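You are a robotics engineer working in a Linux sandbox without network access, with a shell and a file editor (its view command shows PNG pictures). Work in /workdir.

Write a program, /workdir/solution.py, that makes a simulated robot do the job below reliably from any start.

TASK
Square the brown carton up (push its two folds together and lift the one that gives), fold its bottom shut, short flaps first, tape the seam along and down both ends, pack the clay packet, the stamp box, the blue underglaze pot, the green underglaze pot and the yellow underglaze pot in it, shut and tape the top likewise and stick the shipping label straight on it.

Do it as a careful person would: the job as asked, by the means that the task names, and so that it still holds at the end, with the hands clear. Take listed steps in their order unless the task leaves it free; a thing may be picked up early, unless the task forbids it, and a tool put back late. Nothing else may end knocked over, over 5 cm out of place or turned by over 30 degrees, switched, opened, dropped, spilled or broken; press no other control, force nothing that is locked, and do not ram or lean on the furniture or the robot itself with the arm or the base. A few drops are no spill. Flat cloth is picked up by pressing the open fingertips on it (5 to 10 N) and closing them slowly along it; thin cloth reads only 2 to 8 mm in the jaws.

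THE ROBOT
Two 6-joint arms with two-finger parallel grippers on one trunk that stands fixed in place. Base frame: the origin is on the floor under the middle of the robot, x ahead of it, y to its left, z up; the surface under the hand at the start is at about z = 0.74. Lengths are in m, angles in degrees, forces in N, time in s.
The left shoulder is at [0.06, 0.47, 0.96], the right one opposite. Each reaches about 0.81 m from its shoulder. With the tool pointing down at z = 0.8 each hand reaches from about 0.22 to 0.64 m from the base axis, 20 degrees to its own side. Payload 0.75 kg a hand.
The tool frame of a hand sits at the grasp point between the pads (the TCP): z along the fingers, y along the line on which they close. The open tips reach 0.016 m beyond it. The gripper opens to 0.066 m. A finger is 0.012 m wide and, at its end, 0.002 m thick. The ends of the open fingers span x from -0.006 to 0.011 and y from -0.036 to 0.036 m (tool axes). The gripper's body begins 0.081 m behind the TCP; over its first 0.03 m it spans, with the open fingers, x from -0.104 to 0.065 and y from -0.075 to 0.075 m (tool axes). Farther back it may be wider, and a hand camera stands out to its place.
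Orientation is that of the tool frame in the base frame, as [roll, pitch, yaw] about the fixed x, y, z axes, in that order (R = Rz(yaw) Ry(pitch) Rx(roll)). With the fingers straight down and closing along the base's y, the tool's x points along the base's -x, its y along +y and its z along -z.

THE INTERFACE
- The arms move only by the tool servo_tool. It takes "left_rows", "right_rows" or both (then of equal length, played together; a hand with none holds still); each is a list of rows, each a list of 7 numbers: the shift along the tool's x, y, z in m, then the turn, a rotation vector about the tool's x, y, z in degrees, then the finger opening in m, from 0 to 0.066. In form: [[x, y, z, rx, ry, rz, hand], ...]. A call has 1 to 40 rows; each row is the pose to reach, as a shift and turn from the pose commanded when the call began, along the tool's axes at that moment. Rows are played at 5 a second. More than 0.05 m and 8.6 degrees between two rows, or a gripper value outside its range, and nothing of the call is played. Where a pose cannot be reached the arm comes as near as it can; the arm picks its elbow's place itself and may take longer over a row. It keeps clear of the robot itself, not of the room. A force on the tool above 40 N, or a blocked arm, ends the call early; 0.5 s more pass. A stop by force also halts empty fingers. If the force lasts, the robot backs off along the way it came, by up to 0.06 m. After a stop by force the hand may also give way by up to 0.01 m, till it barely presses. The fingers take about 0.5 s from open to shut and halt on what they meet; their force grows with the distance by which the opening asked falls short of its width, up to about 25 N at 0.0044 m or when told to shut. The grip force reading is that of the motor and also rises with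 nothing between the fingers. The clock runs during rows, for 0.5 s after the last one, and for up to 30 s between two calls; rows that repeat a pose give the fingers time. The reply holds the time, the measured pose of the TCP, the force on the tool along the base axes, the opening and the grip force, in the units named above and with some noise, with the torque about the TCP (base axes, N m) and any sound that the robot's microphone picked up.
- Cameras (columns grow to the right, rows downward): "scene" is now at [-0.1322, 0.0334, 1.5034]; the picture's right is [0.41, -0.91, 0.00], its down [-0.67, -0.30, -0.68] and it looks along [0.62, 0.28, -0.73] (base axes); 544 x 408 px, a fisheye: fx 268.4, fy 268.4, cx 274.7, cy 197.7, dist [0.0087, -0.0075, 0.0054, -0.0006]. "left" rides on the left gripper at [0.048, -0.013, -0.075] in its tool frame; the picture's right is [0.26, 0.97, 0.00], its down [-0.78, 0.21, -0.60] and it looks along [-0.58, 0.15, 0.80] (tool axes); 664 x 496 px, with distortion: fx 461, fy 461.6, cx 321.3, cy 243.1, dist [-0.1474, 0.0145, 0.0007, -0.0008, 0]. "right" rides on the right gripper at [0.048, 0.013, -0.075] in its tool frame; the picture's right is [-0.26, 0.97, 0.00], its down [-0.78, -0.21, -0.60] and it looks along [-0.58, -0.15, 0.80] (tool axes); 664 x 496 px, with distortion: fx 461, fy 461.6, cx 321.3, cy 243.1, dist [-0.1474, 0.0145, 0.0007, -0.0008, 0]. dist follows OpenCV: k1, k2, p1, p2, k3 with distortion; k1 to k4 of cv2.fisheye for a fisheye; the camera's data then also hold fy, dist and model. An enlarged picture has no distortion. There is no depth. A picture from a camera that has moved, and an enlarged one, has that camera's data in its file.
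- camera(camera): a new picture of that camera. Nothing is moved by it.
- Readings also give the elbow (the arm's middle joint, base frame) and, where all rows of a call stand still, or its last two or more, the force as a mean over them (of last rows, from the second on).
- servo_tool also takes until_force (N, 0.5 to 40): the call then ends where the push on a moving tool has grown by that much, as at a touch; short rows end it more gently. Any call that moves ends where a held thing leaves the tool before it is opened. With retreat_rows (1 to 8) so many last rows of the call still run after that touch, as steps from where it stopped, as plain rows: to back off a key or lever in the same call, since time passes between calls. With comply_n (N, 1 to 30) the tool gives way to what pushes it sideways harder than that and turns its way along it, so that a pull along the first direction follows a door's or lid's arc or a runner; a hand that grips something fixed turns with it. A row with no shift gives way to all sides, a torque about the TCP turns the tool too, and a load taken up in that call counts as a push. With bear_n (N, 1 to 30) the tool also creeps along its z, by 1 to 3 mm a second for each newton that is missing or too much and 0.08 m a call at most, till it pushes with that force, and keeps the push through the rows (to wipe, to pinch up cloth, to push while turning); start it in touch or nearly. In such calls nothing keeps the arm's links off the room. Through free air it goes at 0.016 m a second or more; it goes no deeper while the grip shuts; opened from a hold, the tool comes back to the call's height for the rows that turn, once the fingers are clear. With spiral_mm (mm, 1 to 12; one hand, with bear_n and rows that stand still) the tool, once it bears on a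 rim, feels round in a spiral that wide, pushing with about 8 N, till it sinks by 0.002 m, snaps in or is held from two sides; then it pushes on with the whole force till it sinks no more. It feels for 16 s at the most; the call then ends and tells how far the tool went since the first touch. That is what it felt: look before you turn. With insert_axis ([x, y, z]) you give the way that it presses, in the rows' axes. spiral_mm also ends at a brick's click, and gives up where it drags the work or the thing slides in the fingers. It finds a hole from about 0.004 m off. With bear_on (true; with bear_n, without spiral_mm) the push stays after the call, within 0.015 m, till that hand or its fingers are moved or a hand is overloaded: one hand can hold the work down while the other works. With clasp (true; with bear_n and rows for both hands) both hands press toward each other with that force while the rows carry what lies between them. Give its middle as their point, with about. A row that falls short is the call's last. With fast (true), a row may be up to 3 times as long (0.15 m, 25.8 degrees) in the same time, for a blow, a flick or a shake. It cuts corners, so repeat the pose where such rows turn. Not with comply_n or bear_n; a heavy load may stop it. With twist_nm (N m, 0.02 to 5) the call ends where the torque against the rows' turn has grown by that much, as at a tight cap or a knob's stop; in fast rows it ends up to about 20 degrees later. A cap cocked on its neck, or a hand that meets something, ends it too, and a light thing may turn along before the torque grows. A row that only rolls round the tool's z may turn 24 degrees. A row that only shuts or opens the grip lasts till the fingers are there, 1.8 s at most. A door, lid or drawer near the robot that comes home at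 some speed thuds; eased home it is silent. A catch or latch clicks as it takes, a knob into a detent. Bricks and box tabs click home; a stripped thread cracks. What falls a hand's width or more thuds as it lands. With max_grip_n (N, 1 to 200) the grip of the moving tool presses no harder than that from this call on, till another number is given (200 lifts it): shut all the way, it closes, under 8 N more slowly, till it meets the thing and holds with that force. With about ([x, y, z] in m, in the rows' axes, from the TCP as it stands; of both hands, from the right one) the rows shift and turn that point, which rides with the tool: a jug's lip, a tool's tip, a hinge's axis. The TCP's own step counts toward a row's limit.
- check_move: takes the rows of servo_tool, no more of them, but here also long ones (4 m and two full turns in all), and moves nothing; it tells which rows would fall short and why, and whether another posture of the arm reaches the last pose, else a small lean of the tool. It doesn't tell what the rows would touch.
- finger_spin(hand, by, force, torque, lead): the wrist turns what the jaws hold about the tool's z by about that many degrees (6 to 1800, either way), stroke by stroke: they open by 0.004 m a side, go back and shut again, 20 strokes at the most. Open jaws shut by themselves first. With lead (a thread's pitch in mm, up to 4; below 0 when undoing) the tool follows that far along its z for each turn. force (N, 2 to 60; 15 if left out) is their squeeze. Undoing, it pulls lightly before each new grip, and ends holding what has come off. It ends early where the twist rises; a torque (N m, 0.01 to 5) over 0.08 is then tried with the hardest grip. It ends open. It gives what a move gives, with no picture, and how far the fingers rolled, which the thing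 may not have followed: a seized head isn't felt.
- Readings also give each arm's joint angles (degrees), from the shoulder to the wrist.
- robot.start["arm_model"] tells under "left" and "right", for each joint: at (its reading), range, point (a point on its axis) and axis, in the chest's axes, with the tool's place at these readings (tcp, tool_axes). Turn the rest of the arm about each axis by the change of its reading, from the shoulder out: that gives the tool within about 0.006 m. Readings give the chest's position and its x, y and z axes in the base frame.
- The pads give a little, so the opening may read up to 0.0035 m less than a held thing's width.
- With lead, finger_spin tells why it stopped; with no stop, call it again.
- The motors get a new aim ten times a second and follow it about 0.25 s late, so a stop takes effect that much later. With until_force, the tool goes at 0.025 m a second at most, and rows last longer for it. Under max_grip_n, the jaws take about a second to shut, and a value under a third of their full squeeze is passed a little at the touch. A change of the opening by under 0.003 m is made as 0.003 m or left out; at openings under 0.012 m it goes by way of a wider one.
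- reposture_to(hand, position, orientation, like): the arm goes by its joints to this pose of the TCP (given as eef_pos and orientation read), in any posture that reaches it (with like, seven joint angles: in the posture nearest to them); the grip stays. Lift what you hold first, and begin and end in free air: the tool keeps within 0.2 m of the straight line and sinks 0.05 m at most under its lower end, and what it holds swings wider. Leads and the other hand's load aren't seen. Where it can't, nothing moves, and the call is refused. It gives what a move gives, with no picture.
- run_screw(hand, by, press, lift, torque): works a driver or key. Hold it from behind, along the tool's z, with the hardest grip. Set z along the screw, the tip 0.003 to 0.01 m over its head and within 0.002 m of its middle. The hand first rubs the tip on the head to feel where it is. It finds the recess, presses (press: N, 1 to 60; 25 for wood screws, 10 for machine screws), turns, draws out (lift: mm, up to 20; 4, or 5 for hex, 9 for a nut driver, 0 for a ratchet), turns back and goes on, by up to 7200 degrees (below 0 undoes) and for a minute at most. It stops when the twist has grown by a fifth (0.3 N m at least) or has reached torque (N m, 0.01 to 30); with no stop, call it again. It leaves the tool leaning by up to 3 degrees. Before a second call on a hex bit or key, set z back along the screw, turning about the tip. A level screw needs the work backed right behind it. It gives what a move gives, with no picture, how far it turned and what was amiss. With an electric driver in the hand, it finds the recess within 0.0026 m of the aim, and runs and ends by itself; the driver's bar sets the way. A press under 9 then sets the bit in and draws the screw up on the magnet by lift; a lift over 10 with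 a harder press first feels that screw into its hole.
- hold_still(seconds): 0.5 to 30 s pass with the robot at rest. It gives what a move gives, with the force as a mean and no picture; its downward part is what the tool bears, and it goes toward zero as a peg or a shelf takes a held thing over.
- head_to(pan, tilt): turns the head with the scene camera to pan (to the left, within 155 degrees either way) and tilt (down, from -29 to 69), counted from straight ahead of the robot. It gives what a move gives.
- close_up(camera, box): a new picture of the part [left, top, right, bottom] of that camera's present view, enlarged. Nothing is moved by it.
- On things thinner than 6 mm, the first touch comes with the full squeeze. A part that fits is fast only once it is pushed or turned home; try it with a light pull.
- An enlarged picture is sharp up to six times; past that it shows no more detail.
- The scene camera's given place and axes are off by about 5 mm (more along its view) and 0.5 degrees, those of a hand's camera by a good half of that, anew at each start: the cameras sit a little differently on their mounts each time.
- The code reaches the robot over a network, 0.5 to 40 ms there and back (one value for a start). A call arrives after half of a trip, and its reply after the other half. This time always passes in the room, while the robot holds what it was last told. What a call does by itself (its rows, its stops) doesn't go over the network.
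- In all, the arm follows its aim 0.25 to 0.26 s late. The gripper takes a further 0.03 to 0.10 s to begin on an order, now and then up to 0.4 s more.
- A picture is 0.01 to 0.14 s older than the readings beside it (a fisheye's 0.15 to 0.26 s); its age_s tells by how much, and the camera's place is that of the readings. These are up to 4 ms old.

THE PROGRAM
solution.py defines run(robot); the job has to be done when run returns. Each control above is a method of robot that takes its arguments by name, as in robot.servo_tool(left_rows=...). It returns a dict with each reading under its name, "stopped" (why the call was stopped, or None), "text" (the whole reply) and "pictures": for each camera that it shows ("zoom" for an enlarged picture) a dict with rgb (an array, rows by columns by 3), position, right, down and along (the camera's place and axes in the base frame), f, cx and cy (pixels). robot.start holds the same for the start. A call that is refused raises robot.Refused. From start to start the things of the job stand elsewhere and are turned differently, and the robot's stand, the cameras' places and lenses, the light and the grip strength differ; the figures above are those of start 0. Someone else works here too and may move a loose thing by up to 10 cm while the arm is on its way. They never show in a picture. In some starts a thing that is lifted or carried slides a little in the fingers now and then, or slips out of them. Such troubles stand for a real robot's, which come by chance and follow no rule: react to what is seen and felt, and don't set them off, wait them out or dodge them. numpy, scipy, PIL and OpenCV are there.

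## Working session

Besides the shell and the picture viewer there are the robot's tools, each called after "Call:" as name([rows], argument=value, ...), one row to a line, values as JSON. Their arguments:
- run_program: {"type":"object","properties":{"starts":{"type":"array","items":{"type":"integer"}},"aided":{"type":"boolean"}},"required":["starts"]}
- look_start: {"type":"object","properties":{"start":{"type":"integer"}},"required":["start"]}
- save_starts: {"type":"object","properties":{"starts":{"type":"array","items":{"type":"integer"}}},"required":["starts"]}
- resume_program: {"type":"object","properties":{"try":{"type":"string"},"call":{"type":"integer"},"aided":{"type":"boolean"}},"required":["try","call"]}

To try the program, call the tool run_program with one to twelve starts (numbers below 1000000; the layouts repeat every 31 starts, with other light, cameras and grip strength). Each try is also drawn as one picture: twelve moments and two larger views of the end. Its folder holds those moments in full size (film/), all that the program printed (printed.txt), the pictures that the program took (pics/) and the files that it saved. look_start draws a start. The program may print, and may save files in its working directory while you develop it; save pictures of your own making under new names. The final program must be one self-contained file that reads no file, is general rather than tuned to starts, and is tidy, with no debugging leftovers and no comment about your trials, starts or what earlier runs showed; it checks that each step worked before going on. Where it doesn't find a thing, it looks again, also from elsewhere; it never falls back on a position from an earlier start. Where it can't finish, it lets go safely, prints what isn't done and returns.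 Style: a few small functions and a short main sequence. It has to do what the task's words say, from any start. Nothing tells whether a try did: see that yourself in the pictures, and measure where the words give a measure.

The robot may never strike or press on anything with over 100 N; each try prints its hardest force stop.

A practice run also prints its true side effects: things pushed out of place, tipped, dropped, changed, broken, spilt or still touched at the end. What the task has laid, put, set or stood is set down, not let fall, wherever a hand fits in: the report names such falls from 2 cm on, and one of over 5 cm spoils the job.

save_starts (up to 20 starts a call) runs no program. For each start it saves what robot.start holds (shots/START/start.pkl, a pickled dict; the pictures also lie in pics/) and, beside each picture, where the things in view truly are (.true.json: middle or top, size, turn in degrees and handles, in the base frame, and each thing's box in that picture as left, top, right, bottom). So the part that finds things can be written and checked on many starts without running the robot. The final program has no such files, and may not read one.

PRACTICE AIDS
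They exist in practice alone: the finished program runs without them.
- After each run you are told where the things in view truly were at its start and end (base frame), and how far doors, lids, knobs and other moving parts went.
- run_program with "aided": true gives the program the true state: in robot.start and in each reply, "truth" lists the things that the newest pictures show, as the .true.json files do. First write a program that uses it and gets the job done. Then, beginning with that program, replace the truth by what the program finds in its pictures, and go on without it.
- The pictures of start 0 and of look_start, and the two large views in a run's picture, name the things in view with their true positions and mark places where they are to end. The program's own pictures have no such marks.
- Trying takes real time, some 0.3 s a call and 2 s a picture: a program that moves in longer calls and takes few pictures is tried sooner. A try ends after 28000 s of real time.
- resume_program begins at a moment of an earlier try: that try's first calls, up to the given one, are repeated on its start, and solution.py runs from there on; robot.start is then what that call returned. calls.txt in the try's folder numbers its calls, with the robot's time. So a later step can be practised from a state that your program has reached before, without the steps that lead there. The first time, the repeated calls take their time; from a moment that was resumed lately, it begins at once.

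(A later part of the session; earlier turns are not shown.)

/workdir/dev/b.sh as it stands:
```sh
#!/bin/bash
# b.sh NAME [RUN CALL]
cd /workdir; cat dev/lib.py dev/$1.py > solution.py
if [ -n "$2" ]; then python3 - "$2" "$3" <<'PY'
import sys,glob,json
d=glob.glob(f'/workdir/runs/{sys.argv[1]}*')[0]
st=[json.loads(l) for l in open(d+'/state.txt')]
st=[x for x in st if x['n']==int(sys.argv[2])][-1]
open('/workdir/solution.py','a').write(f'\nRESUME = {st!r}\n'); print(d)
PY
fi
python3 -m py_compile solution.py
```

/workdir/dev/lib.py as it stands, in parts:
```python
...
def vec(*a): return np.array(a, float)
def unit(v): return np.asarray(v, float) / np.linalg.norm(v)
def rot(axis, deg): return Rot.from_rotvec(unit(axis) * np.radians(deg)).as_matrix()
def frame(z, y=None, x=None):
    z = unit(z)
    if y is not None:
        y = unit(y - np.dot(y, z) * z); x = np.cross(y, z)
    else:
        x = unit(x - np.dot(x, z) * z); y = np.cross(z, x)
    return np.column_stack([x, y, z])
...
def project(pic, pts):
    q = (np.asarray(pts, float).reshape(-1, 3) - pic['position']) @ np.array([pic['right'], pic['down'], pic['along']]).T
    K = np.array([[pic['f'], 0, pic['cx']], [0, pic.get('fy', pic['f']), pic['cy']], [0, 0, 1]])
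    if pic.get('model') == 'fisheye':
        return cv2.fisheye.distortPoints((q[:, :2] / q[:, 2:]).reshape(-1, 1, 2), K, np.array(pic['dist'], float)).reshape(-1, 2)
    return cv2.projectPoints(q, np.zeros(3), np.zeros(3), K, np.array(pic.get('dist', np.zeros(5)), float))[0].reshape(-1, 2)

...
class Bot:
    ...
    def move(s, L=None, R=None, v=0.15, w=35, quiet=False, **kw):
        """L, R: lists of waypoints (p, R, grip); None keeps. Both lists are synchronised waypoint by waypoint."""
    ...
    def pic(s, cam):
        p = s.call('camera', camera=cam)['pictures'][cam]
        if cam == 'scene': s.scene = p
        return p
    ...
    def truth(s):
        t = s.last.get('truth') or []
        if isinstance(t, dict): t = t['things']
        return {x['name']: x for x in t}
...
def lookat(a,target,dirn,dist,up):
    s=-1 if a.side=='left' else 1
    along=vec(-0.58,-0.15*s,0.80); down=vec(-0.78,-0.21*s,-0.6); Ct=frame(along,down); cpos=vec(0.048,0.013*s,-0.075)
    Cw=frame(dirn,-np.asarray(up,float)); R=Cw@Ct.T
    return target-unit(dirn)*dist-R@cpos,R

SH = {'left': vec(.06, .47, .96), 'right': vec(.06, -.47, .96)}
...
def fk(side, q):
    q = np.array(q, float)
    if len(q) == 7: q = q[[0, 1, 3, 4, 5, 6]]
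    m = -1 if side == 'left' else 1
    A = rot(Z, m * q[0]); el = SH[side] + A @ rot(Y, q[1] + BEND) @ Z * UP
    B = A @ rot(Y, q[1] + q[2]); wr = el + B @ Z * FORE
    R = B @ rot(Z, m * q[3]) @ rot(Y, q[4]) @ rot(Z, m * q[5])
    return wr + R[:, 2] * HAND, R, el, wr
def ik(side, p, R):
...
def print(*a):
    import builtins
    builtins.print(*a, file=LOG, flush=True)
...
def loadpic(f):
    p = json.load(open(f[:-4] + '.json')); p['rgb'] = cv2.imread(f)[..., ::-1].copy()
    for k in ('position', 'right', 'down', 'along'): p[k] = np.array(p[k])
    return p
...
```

View /workdir/tmp/m.png

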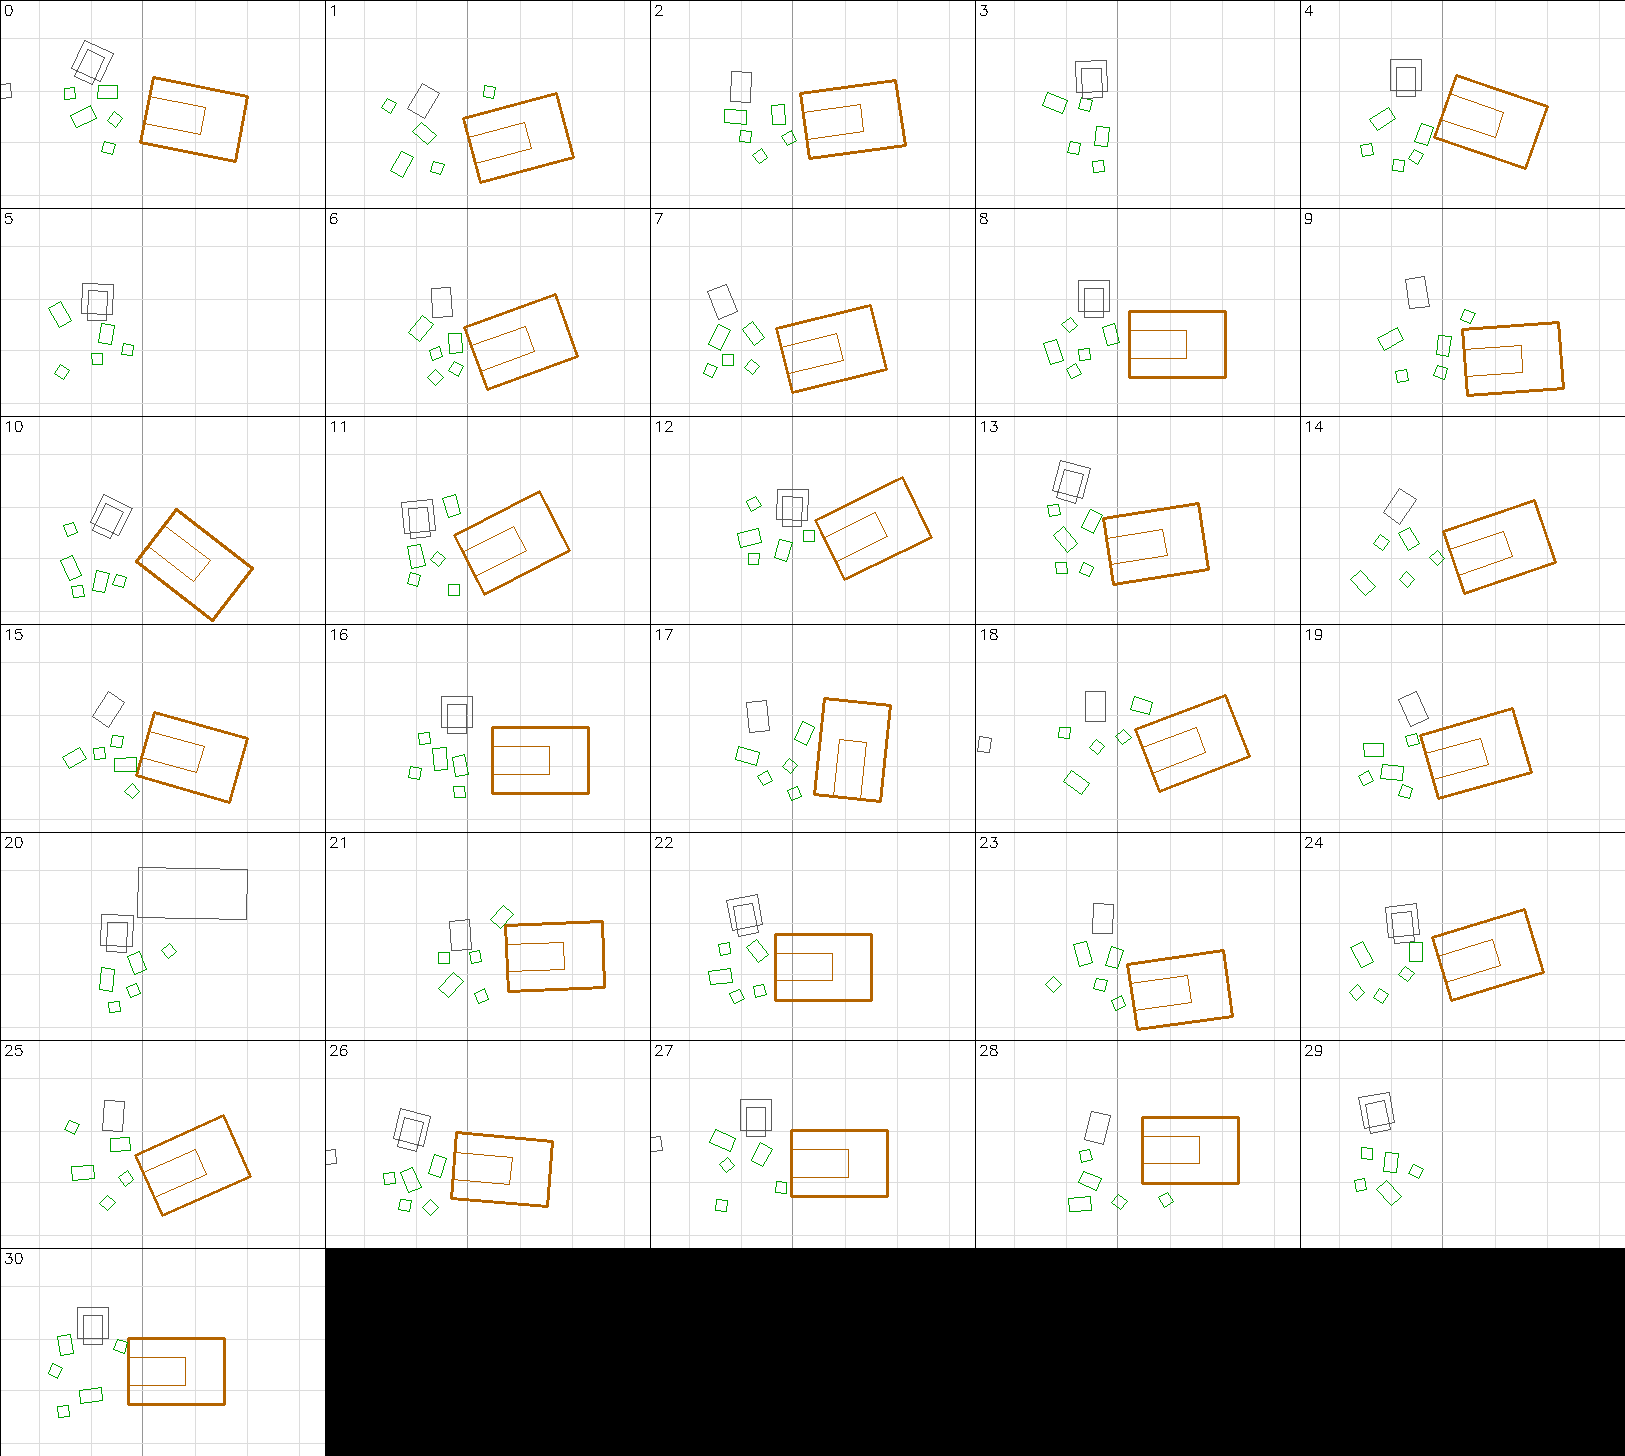

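View /workdir/tmp/sd0.png

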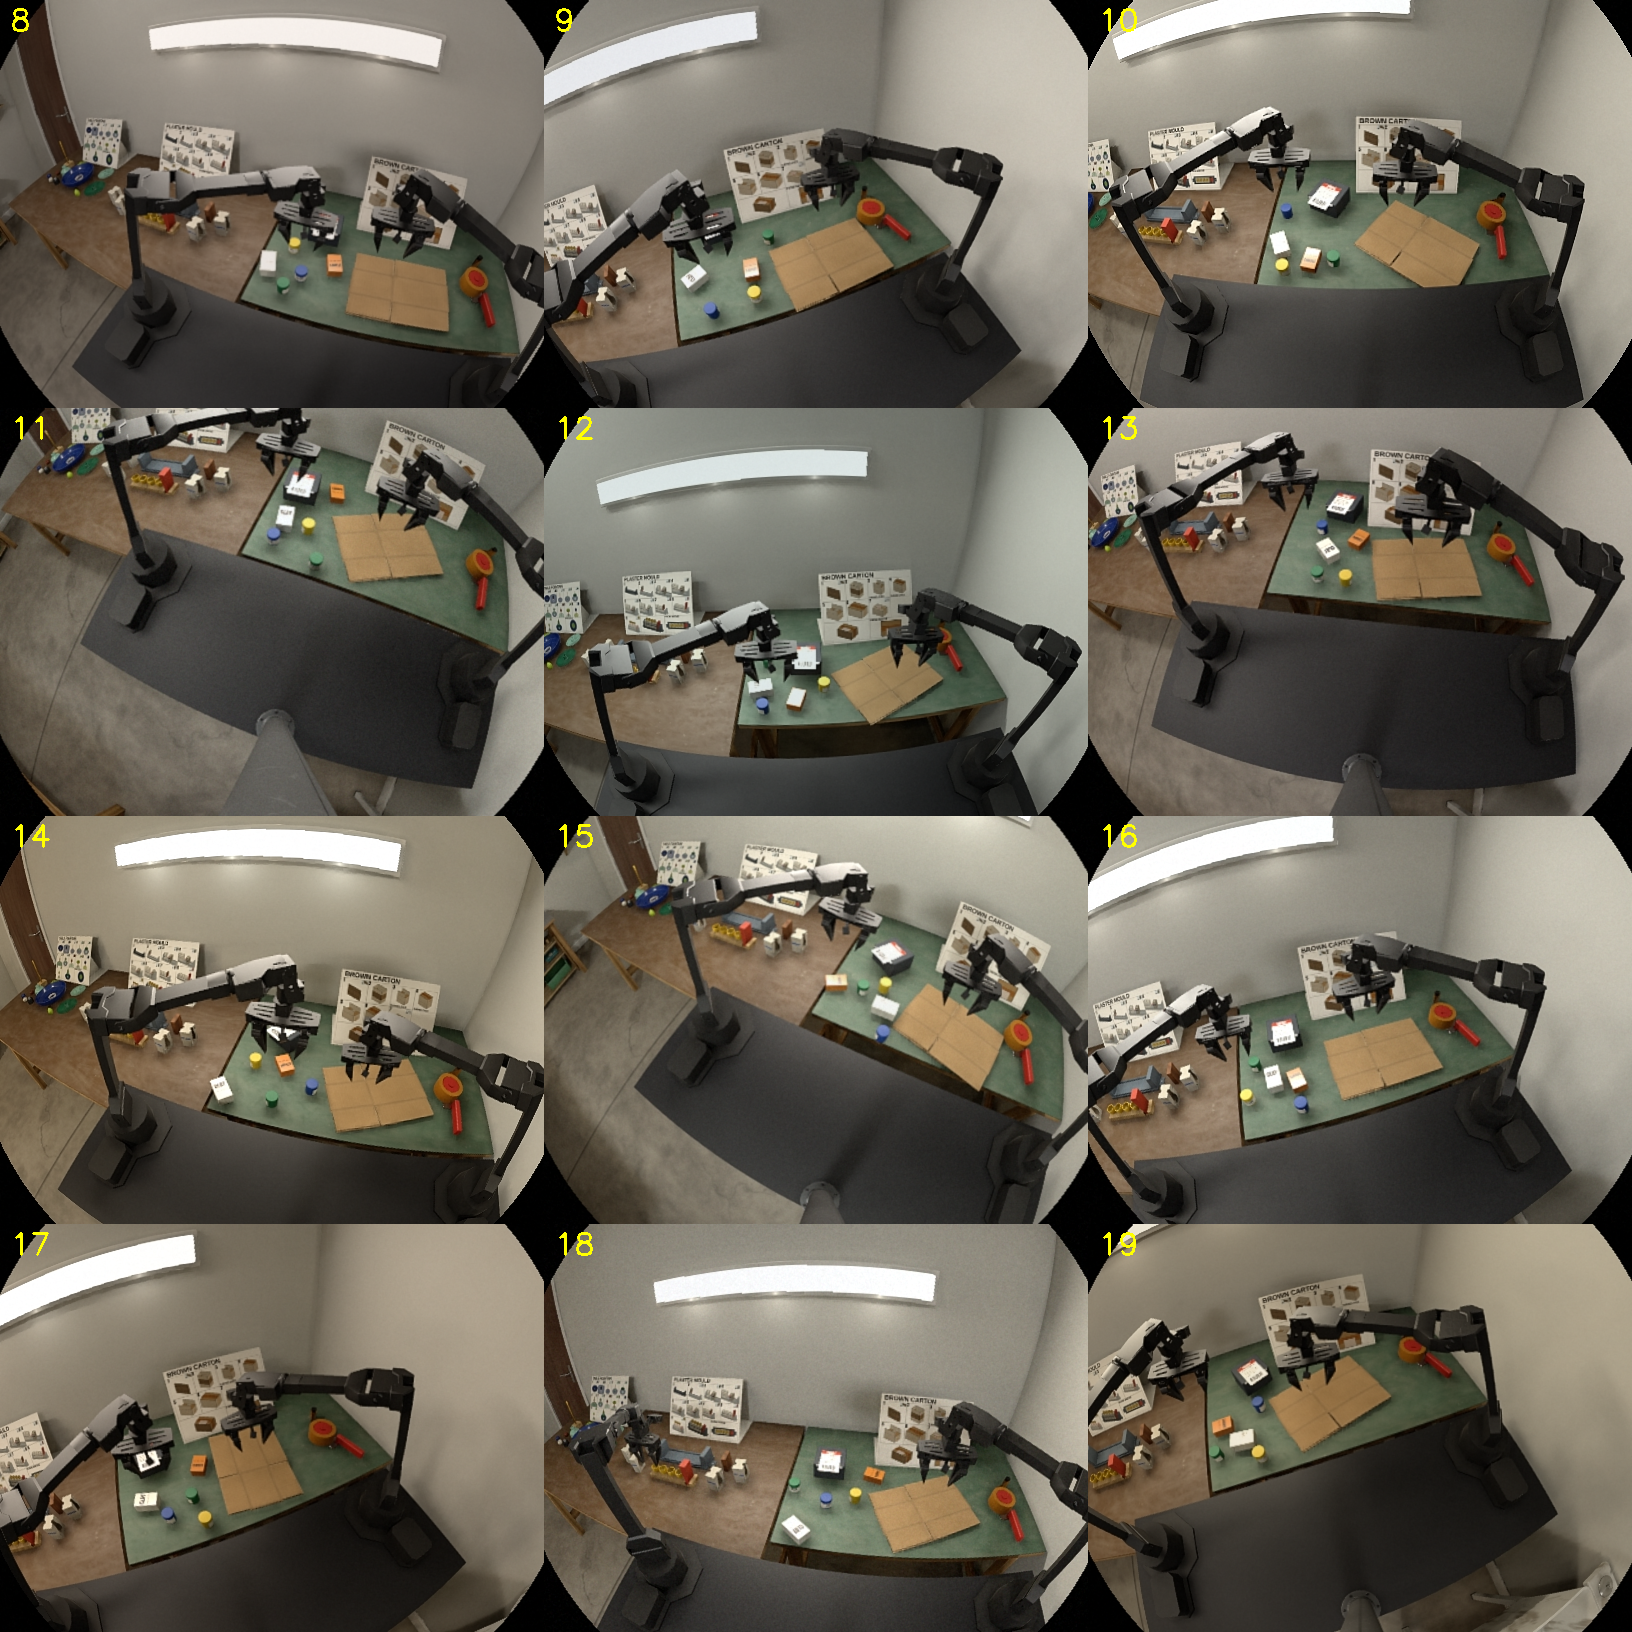

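```bash
cd /workdir
cat > dev/e6.py <<'E'
def jmove(b,tg,speed=35):
    wp={}
    n=max(int(np.ceil(np.abs(q-ik(a.side,a.cp,a.cR)[0]).max()/(speed*.2/2))) for a,q in tg)+1
    for a,q in tg:
        q0=ik(a.side,a.cp,a.cR)[0]
        wp['L' if a is b.L else 'R']=[fk(a.side,q0+(q-q0)*(i+1)/n)[:2] for i in range(n)]
    b.move(**wp,v=.24,w=42,quiet=True)
def run(robot):
    b=Bot(robot); rng=np.random.default_rng(1); out=[]
    T=b.truth(); c=np.mean([T[k]['centre'] for k in T if 'pot' in k],0)
    for i in range(30):
        tg=[]
        for a in (b.L,b.R):
            s=1 if a is b.L else -1
            while True:
                p=vec(rng.uniform(.28,.52),s*rng.uniform(.1,.4) if s>0 else -rng.uniform(.16,.36),rng.uniform(.93,1.12))
                d=unit(c-p+rng.normal(0,.05,3)) if s>0 else unit(vec(rng.uniform(-.3,.6),rng.uniform(-.2,1.2),-1))
                if s>0:
                    P,R=lookat(a,p+d*.1,d,0.1,rot(Z,rng.uniform(0,360))@X)
                    p=P+Z*.04
                else: R=frame(d,rot(Z,rng.uniform(-120,120))@Y)
                q=ik(a.side,p,R)
                if q and q[0][4]>20 and abs(q[0][5])<150 and abs(q[0][3])<110 and p[2]>.92 and s*p[1]>.08 and q[0][4]<120 and fk(a.side,q[0])[3][1]*s<.5 and q[0][2]>25: break
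            tg.append((a,q[0]))
        prev=[ik(a.side,a.cp,a.cR)[0] for a,_ in tg]
        jmove(b,tg)
        rec=dict(prev=prev,cmd=[ik(a.side,a.cp,a.cR)[0] for a,_ in tg],q=[a.q for a,_ in tg],f=[a.f for a,_ in tg],p=[a.p for a,_ in tg],R=[a.R for a,_ in tg],stop=b.last['stopped'])
        pc=b.pic('left'); pc.pop('rgb'); rec['pic']=pc; rec['truth']=b.last['truth']; rec['q2']=[a.q for a,_ in tg]
        out.append(rec)
    pickle.dump(out,open('cal.pkl','wb'))
E
dev/b.sh e6
```

```text
(no output)
```

Call:
run_program(starts=[16,22], aided=true)

```text
start 16: the program ran to its end; ended at 244 s after 70 calls; force stops 0; side effects: none; picture: runs/014_start16/film.png
truly, at the start (base frame, m): brown carton middle [0.425, -0.203, 0.742], turned -90.0 degrees; clay packet middle [0.43, 0.107, 0.759], turned -86.0 degrees; brown carton inside top [0.375, -0.203, 0.818], turned -90.0 degrees; stamp box middle [0.405, 0.03, 0.756], turned -80.0 degrees; blue underglaze pot middle [0.304, 0.032, 0.763], turned -177.0 degrees; green underglaze pot middle [0.509, 0.168, 0.763], turned -177.0 degrees; yellow underglaze pot middle [0.377, 0.204, 0.763], turned -97.0 degrees; shipping label middle [0.585, 0.042, 0.815], turned -90.0 degrees; brown carton left bottom flap middle [0.335, -0.168, 0.748], turned to 0.0 degrees (shut 90.0, open 0.0); brown carton left wall middle [0.425, -0.168, 0.748], turned to 2.0 degrees (shut 90.0, open 0.0); brown carton front bottom flap middle [0.331, -0.203, 0.742], turned to 0.0 degrees (shut 90.0, open 0.0); brown carton left top flap middle [0.515, -0.168, 0.748], turned to 0.0 degrees (shut 90.0, open 0.0); brown carton back bottom flap middle [0.331, -0.353, 0.751], turned to 0.0 degrees (shut 90.0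, open 0.0); brown carton back wall middle [0.425, -0.353, 0.751], turned to 178.0 degrees (shut 90.0, open 0.0); brown carton front top flap middle [0.519, -0.203, 0.742], turned to 0.0 degrees (shut 90.0, open 0.0); label feeder middle [0.611, 0.042, 0.777], turned -90.0 degrees
truly, at the end (base frame, m): brown carton middle [0.425, -0.203, 0.742], turned -90.0 degrees; clay packet middle [0.43, 0.107, 0.759], turned -86.0 degrees; brown carton inside top [0.375, -0.203, 0.818], turned -90.0 degrees; stamp box middle [0.405, 0.03, 0.756], turned -80.0 degrees; blue underglaze pot middle [0.304, 0.032, 0.763], turned -177.0 degrees; green underglaze pot middle [0.509, 0.168, 0.763], turned -177.0 degrees; yellow underglaze pot middle [0.377, 0.204, 0.763], turned -97.0 degrees; shipping label middle [0.585, 0.042, 0.815], turned -90.0 degrees; brown carton back wall middle [0.425, -0.353, 0.751], turned to 178.0 degrees (shut 90.0, open 0.0); brown carton back bottom flap middle [0.331, -0.353, 0.751], turned to 0.0 degrees (shut 90.0, open 0.0); brown carton back top flap middle [0.519, -0.353, 0.751], turned to 0.0 degrees (shut 90.0, open 0.0); brown carton left wall middle [0.425, -0.168, 0.748], turned to 2.0 degrees (shut 90.0, open 0.0); brown carton front bottom flap middle [0.331, -0.203, 0.742], turned to 0.0 degrees (shut 90.0, open 0.0); brown carton front top flap middle [0.519, -0.203, 0.742], turned to 0.0 degrees (shut 90.0, open 0.0); brown carton left bottom flap middle [0.335, -0.168, 0.748], turned to 0.0 degrees (shut 90.0, open 0.0); brown carton left top flap middle [0.515, -0.168, 0.748], turned to 0.0 degrees (shut 90.0, open 0.0)
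truly, parts that move: brown carton left bottom flap turns from 90 (shut) to 0 (open) degrees: 0 at the start, 0 to 0 on the way, 0 at the end; brown carton left wall turns from 90 (shut) to 0 (open) degrees: 2 at the start, 2 to 2 on the way, 2 at the end; brown carton front bottom flap turns from 90 (shut) to 0 (open) degrees: 0 at the start, 0 to 0 on the way, 0 at the end; brown carton left top flap turns from 90 (shut) to 0 (open) degrees: 0 at the start, 0 to 0 on the way, 0 at the end; brown carton back bottom flap turns from 90 (shut) to 0 (open) degrees: 0 at the start, 0 to 0 on the way, 0 at the end; brown carton back wall turns from 90 (shut) to 0 (open) degrees: 178 at the start, 178 to 178 on the way, 178 at the end; brown carton front top flap turns from 90 (shut) to 0 (open) degrees: 0 at the start, 0 to 0 on the way, 0 at the end; brown carton back top flap turns from 90 (shut) to 0 (open) degrees: 0 at the start, 0 to 0 on the way, 0 at the end

start 22: the program ran to its end; ended at 258 s after 70 calls; force stops 0; side effects: none; picture: runs/014_start22/film.png
truly, at the start (base frame, m): brown carton middle [0.429, -0.042, 0.742], turned -90.0 degrees; clay packet middle [0.393, 0.279, 0.759], turned 7.0 degrees; brown carton inside top [0.38, -0.042, 0.818], turned -90.0 degrees; stamp box middle [0.492, 0.137, 0.756], turned -51.0 degrees; blue underglaze pot middle [0.34, 0.128, 0.763], turned -78.0 degrees; green underglaze pot middle [0.501, 0.263, 0.763], turned 10.0 degrees; yellow underglaze pot middle [0.318, 0.215, 0.763], turned 116.0 degrees; shipping label middle [0.613, 0.182, 0.815], turned -79.0 degrees; brown carton left bottom flap middle [0.339, -0.007, 0.748], turned to 0.0 degrees (shut 90.0, open 0.0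); brown carton front bottom flap middle [0.335, -0.042, 0.742], turned to 0.0 degrees (shut 90.0, open 0.0); label feeder middle [0.639, 0.186, 0.777], turned -79.0 degrees; brown carton left wall middle [0.429, -0.007, 0.748], turned to 2.0 degrees (shut 90.0, open 0.0); brown carton back bottom flap middle [0.335, -0.192, 0.751], turned to 0.0 degrees (shut 90.0, open 0.0); brown carton left top flap middle [0.519, -0.007, 0.748], turned to 0.0 degrees (shut 90.0, open 0.0); brown carton back wall middle [0.429, -0.192, 0.751], turned to 178.0 degrees (shut 90.0, open 0.0); middle mould piece middle [0.5, 0.579, 0.779], turned -85.0 degrees
truly, at the end (base frame, m): brown carton middle [0.429, -0.042, 0.742], turned -90.0 degrees; clay packet middle [0.393, 0.279, 0.759], turned 7.0 degrees; brown carton inside top [0.38, -0.042, 0.818], turned -90.0 degrees; stamp box middle [0.492, 0.137, 0.756], turned -51.0 degrees; blue underglaze pot middle [0.34, 0.128, 0.763], turned -78.0 degrees; green underglaze pot middle [0.501, 0.263, 0.763], turned 10.0 degrees; yellow underglaze pot middle [0.318, 0.215, 0.763], turned 116.0 degrees; shipping label middle [0.613, 0.182, 0.815], turned -79.0 degrees; brown carton right wall middle [0.429, -0.227, 0.744], turned to 2.0 degrees (shut 90.0, open 0.0); brown carton back wall middle [0.429, -0.192, 0.751], turned to 178.0 degrees (shut 90.0, open 0.0); brown carton right bottom flap middle [0.339, -0.227, 0.744], turned to -0.0 degrees (shut 90.0, open 0.0); red tape gun middle [0.458, -0.475, 0.769], turned -7.0 degrees; brown carton back bottom flap middle [0.335, -0.192, 0.751], turned to 0.0 degrees (shut 90.0, open 0.0); brown carton right top flap middle [0.519, -0.228, 0.744], turned to -0.0 degrees (shut 90.0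, open 0.0); brown carton back top flap middle [0.523, -0.193, 0.751], turned to 0.0 degrees (shut 90.0, open 0.0); leaflet middle [0.702, -0.161, 0.873], turned -88.0 degrees
truly, parts that move: brown carton left bottom flap turns from 90 (shut) to 0 (open) degrees: 0 at the start, 0 to 0 on the way, 0 at the end; brown carton front bottom flap turns from 90 (shut) to 0 (open) degrees: 0 at the start, 0 to 0 on the way, 0 at the end; brown carton left wall turns from 90 (shut) to 0 (open) degrees: 2 at the start, 2 to 2 on the way, 2 at the end; brown carton back bottom flap turns from 90 (shut) to 0 (open) degrees: 0 at the start, 0 to 0 on the way, 0 at the end; brown carton left top flap turns from 90 (shut) to 0 (open) degrees: 0 at the start, 0 to 0 on the way, 0 at the end; brown carton back wall turns from 90 (shut) to 0 (open) degrees: 178 at the start, 178 to 178 on the way, 178 at the end; brown carton front top flap turns from 90 (shut) to 0 (open) degrees: 0 at the start, 0 to 0 on the way, 0 at the end; brown carton back top flap turns from 90 (shut) to 0 (open) degrees: 0 at the start, 0 to 0 on the way, 0 at the end
```

```bash
cd /workdir; cat > tmp/cal.py <<'E'
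import sys,pickle; sys.path.insert(0,'dev')
from lib import *
import builtins; print=builtins.print
from scipy.optimize import least_squares
def gtorque(side,q):
    p,R,el,wr=fk(side,q); m=-1 if side=='left' else 1
    A=rot(Z,m*q[0]); B=A@rot(Y,q[1]+q[2]); C=B@rot(Z,m*q[3])
    ax=[m*Z,A@Y,A@Y,m*B@Z,C@Y,m*R[:,2]]; o=[SH[side],SH[side],el,wr,wr,wr]
    ms=[(.8,(SH[side]+el)/2,1),(.75,el+(wr-el)*.6,2),(.85,wr+R[:,2]*.09,5)]
    return np.array([sum(np.dot(ax[j],np.cross(c-o[j],-9.81*w*Z)) for w,c,k in ms if k>=j) for j in range(6)])
for st in (16,22):
    D=pickle.load(open(f'runs/014_start{st}/cal.pkl','rb'))
    for k,side in enumerate(('left','right')):
        dq=np.array([d['q'][k][[0,1,3,4,5,6]]-d['cmd'][k] for d in D]); sg=np.sign([d['cmd'][k]-d['prev'][k] for d in D]); g=np.array([gtorque(side,d['cmd'][k]) for d in D])
        s=''
        for j in range(6):
            A=np.c_[np.ones(len(D)),sg[:,j],g[:,j]]; c=np.linalg.lstsq(A,dq[:,j],rcond=1e-3)[0]
            s+=f'| {c[0]:.2f} {c[1]:.2f} {c[2]:.2f} r{np.std(dq[:,j]-A@c):.2f}'
        print(st,side,s, 'drift',np.abs([d['q2'][k]-d['q'][k] for d in D]).max(0))
    E=[];Q=[]
    for d in D:
        pic=d['pic']; T=d['truth']; T=T['things'] if isinstance(T,dict) else T
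        for k in ('position','right','down','along'): pic[k]=np.array(pic[k])
        T=[t for t in T if 'size' in t and 'centre' in t and 'box' in t and 'carton' not in t['name']]
        def res(x):
            Rm=Rot.from_rotvec(x[3:]).as_matrix(); p=dict(pic); p['position']=pic['position']+x[:3]
            for k in ('right','down','along'): p[k]=Rm@pic[k]
            r=[]
            for t in T:
                b=np.array(t['box'],float)
                if b[0]<5 or b[1]<5 or b[2]>658 or b[3]>490: continue
                c=np.array([[i,j,k] for i in(-.5,.5) for j in(-.5,.5) for k in(-.5,.5)])*t['size']@rot(Z,t['yaw']).T+t['centre']
                u=project(p,c); r+=list(np.r_[u.min(0),u.max(0)]-b)
            return np.array(r)
        if len(res(np.zeros(6)))<12: continue
        o=least_squares(res,np.zeros(6),loss='soft_l1')
        Rm=Rot.from_rotvec(o.x[3:]).as_matrix(); p,R=d['p'][0],d['R'][0]
        tcp=pic['position']+o.x[:3]+Rm@(p-pic['position'])-p
        print(len(o.fun)//4,'%.1f'%np.std(o.fun),'tcp err',(tcp*1000).round(),'tool',(R.T@tcp*1000).round(),'rot w',np.degrees(o.x[3:]).round(1),'tool',(R.T@np.degrees(o.x[3:])).round(1),d['q'][0][[0,1,3,4,5,6]].round())
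E
python3 tmp/cal.py
```

```text
16 left | -0.02 -0.30 0.00 r0.17| -0.50 -0.48 0.11 r0.18| -0.51 -0.36 0.15 r0.32| 0.05 -0.21 -0.63 r0.29| 0.16 -0.23 -0.36 r0.21| -0.16 -0.52 -0.00 r0.36 drift [0. 0. 0. 0. 0. 0. 0.]
16 right | -0.15 -0.28 0.00 r0.14| -0.65 -0.49 0.15 r0.14| -1.16 -0.42 0.32 r0.15| 0.22 -0.12 -0.33 r0.23| 0.17 -0.11 0.04 r0.19| -0.30 -0.38 0.00 r0.22 drift [0. 0. 0. 0. 0. 0. 0.]
22 left | 0.05 -0.24 0.00 r0.14| -0.34 -0.52 0.09 r0.15| -0.53 -0.39 0.16 r0.18| -0.08 -0.16 -0.51 r0.24| 0.03 -0.13 -0.13 r0.16| -0.11 -0.44 0.00 r0.31 drift [0. 0. 0. 0. 0. 0. 0.]
22 right | -0.36 -0.23 0.00 r0.24| -0.97 -0.53 0.19 r0.22| -0.63 -0.37 0.28 r0.18| 0.88 -0.10 -0.07 r0.28| 0.07 -0.03 -0.18 r0.25| -0.62 -0.31 0.00 r0.34 drift [0. 0. 0. 0. 0. 0. 0.]
```

```bash
cd /workdir; python3 - <<'E'
import pickle
D=pickle.load(open('runs/014_start22/cal.pkl','rb'))
t=D[3]['truth']; print(type(t), t.keys() if isinstance(t,dict) else len(t)); print((t['things'] if isinstance(t,dict) else t)[:2]); print(D[3]['pic'])
E
ls runs/014_start22/pics | head -8; cat runs/014_start22/pics/0*left.json | head -c 900
```

```text
<class 'list'> 16
[{'name': 'brown carton', 'centre': [0.429, -0.042, 0.742], 'size': [0.22, 0.111, 0.004], 'yaw': -90.0, 'tilt': 0, 'foot_top_z': [0.74, 0.743]}, {'name': 'clay packet', 'centre': [0.393, 0.279, 0.759], 'size': [0.052, 0.085, 0.038], 'yaw': 7.0, 'tilt': 0, 'foot_top_z': [0.74, 0.778]}]
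{'position': array([0.4216, 0.1087, 1.098 ]), 'right': array([-0.8294,  0.5281,  0.1821]), 'down': array([ 0.5315,  0.8464, -0.0341]), 'along': array([-0.1721,  0.0685, -0.9827]), 'f': 461.0, 'cx': 321.3, 'cy': 243.1, 'fy': 461.6, 'dist': array([-0.1474,  0.0145,  0.0007, -0.0008,  0.    ]), 'model': 'radial', 'age_s': 0.044}
000_left.json
000_left.png
000_right.json
000_right.png
000_scene.json
000_scene.png
003_left.json
003_left.png
{"position": [0.3637, 0.2475, 1.0528], "right": [-0.2548, 0.9669, 0.0159], "down": [0.7875, 0.198, 0.5836], "along": [0.561, 0.1612, -0.8119], "f": 461.0, "cx": 321.3, "cy": 243.1, "fy": 461.6, "dist": [-0.1474, 0.0145, 0.0007, -0.0008, 0], "model": "radial", "age_s": 0.04}{"position": [0.5017, 0.1138, 1.0699], "right": [-0.7494, -0.561, 0.3515], "down": [-0.3281, 0.7759, 0.5388], "along": [-0.5751, 0.2884, -0.7656], "f": 461.0, "cx": 321.3, "cy": 243.1, "fy": 461.6, "dist": [-0.1474, 0.0145, 0.0007, -0.0008, 0], "model": "radial", "age_s": 0.042}{"position": [0.3167, 0.3451, 1.0993], "right": [0.8145, -0.301, 0.496], "down": [-0.5118, -0.7753, 0.37], "along": [0.2732, -0.5553, -0.7855], "f": 461.0, "cx": 321.3, "cy": 243.1, "fy": 461.6, "dist": [-0.1474, 0.0145, 0.0007, -0.0008, 0], "model": "radial", "age_s": 0.025}{"position": [0.278, 0.293, 1.1056], "right": [-0.7314, 0.628, -0.2658]
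```

```bash
cd /workdir; cat > tmp/ov.py <<'E'
import sys,pickle,glob; sys.path.insert(0,'dev')
from lib import *
import builtins; print=builtins.print
ims=[]
for st in (16,22):
    D=pickle.load(open(f'runs/014_start{st}/cal.pkl','rb')); fs=sorted(glob.glob(f'runs/014_start{st}/pics/*left.png'))[1:]
    for d,f in list(zip(D,fs))[:6]:
        pic=loadpic(f); im=pic['rgb'][...,::-1].copy()
        for t in d['truth']:
            if 'foot_top_z' not in t or 'carton' in t['name']: continue
            if 'pot' in t['name']: c=np.array([[np.cos(a)*.021,np.sin(a)*.021,.023] for a in np.linspace(0,6.3,20)])+t['centre']
            else: c=np.array([[i,j,.5] for i,j in((.5,.5),(.5,-.5),(-.5,-.5),(-.5,.5))])*t['size']@rot(Z,t['yaw']).T+t['centre']
            cv2.polylines(im,[project(pic,c).astype(np.int32)],True,(255,0,255),1)
        ims.append(cv2.resize(im,None,fx=.62,fy=.62,interpolation=cv2.INTER_AREA))
cv2.imwrite('tmp/m.png',np.vstack([np.hstack(ims[r:r+4]) for r in range(0,12,4)]))
E
python3 tmp/ov.py
```

```text
/workdir/tmp/ov.py:13: RuntimeWarning: invalid value encountered in cast
  cv2.polylines(im,[project(pic,c).astype(np.int32)],True,(255,0,255),1)
```

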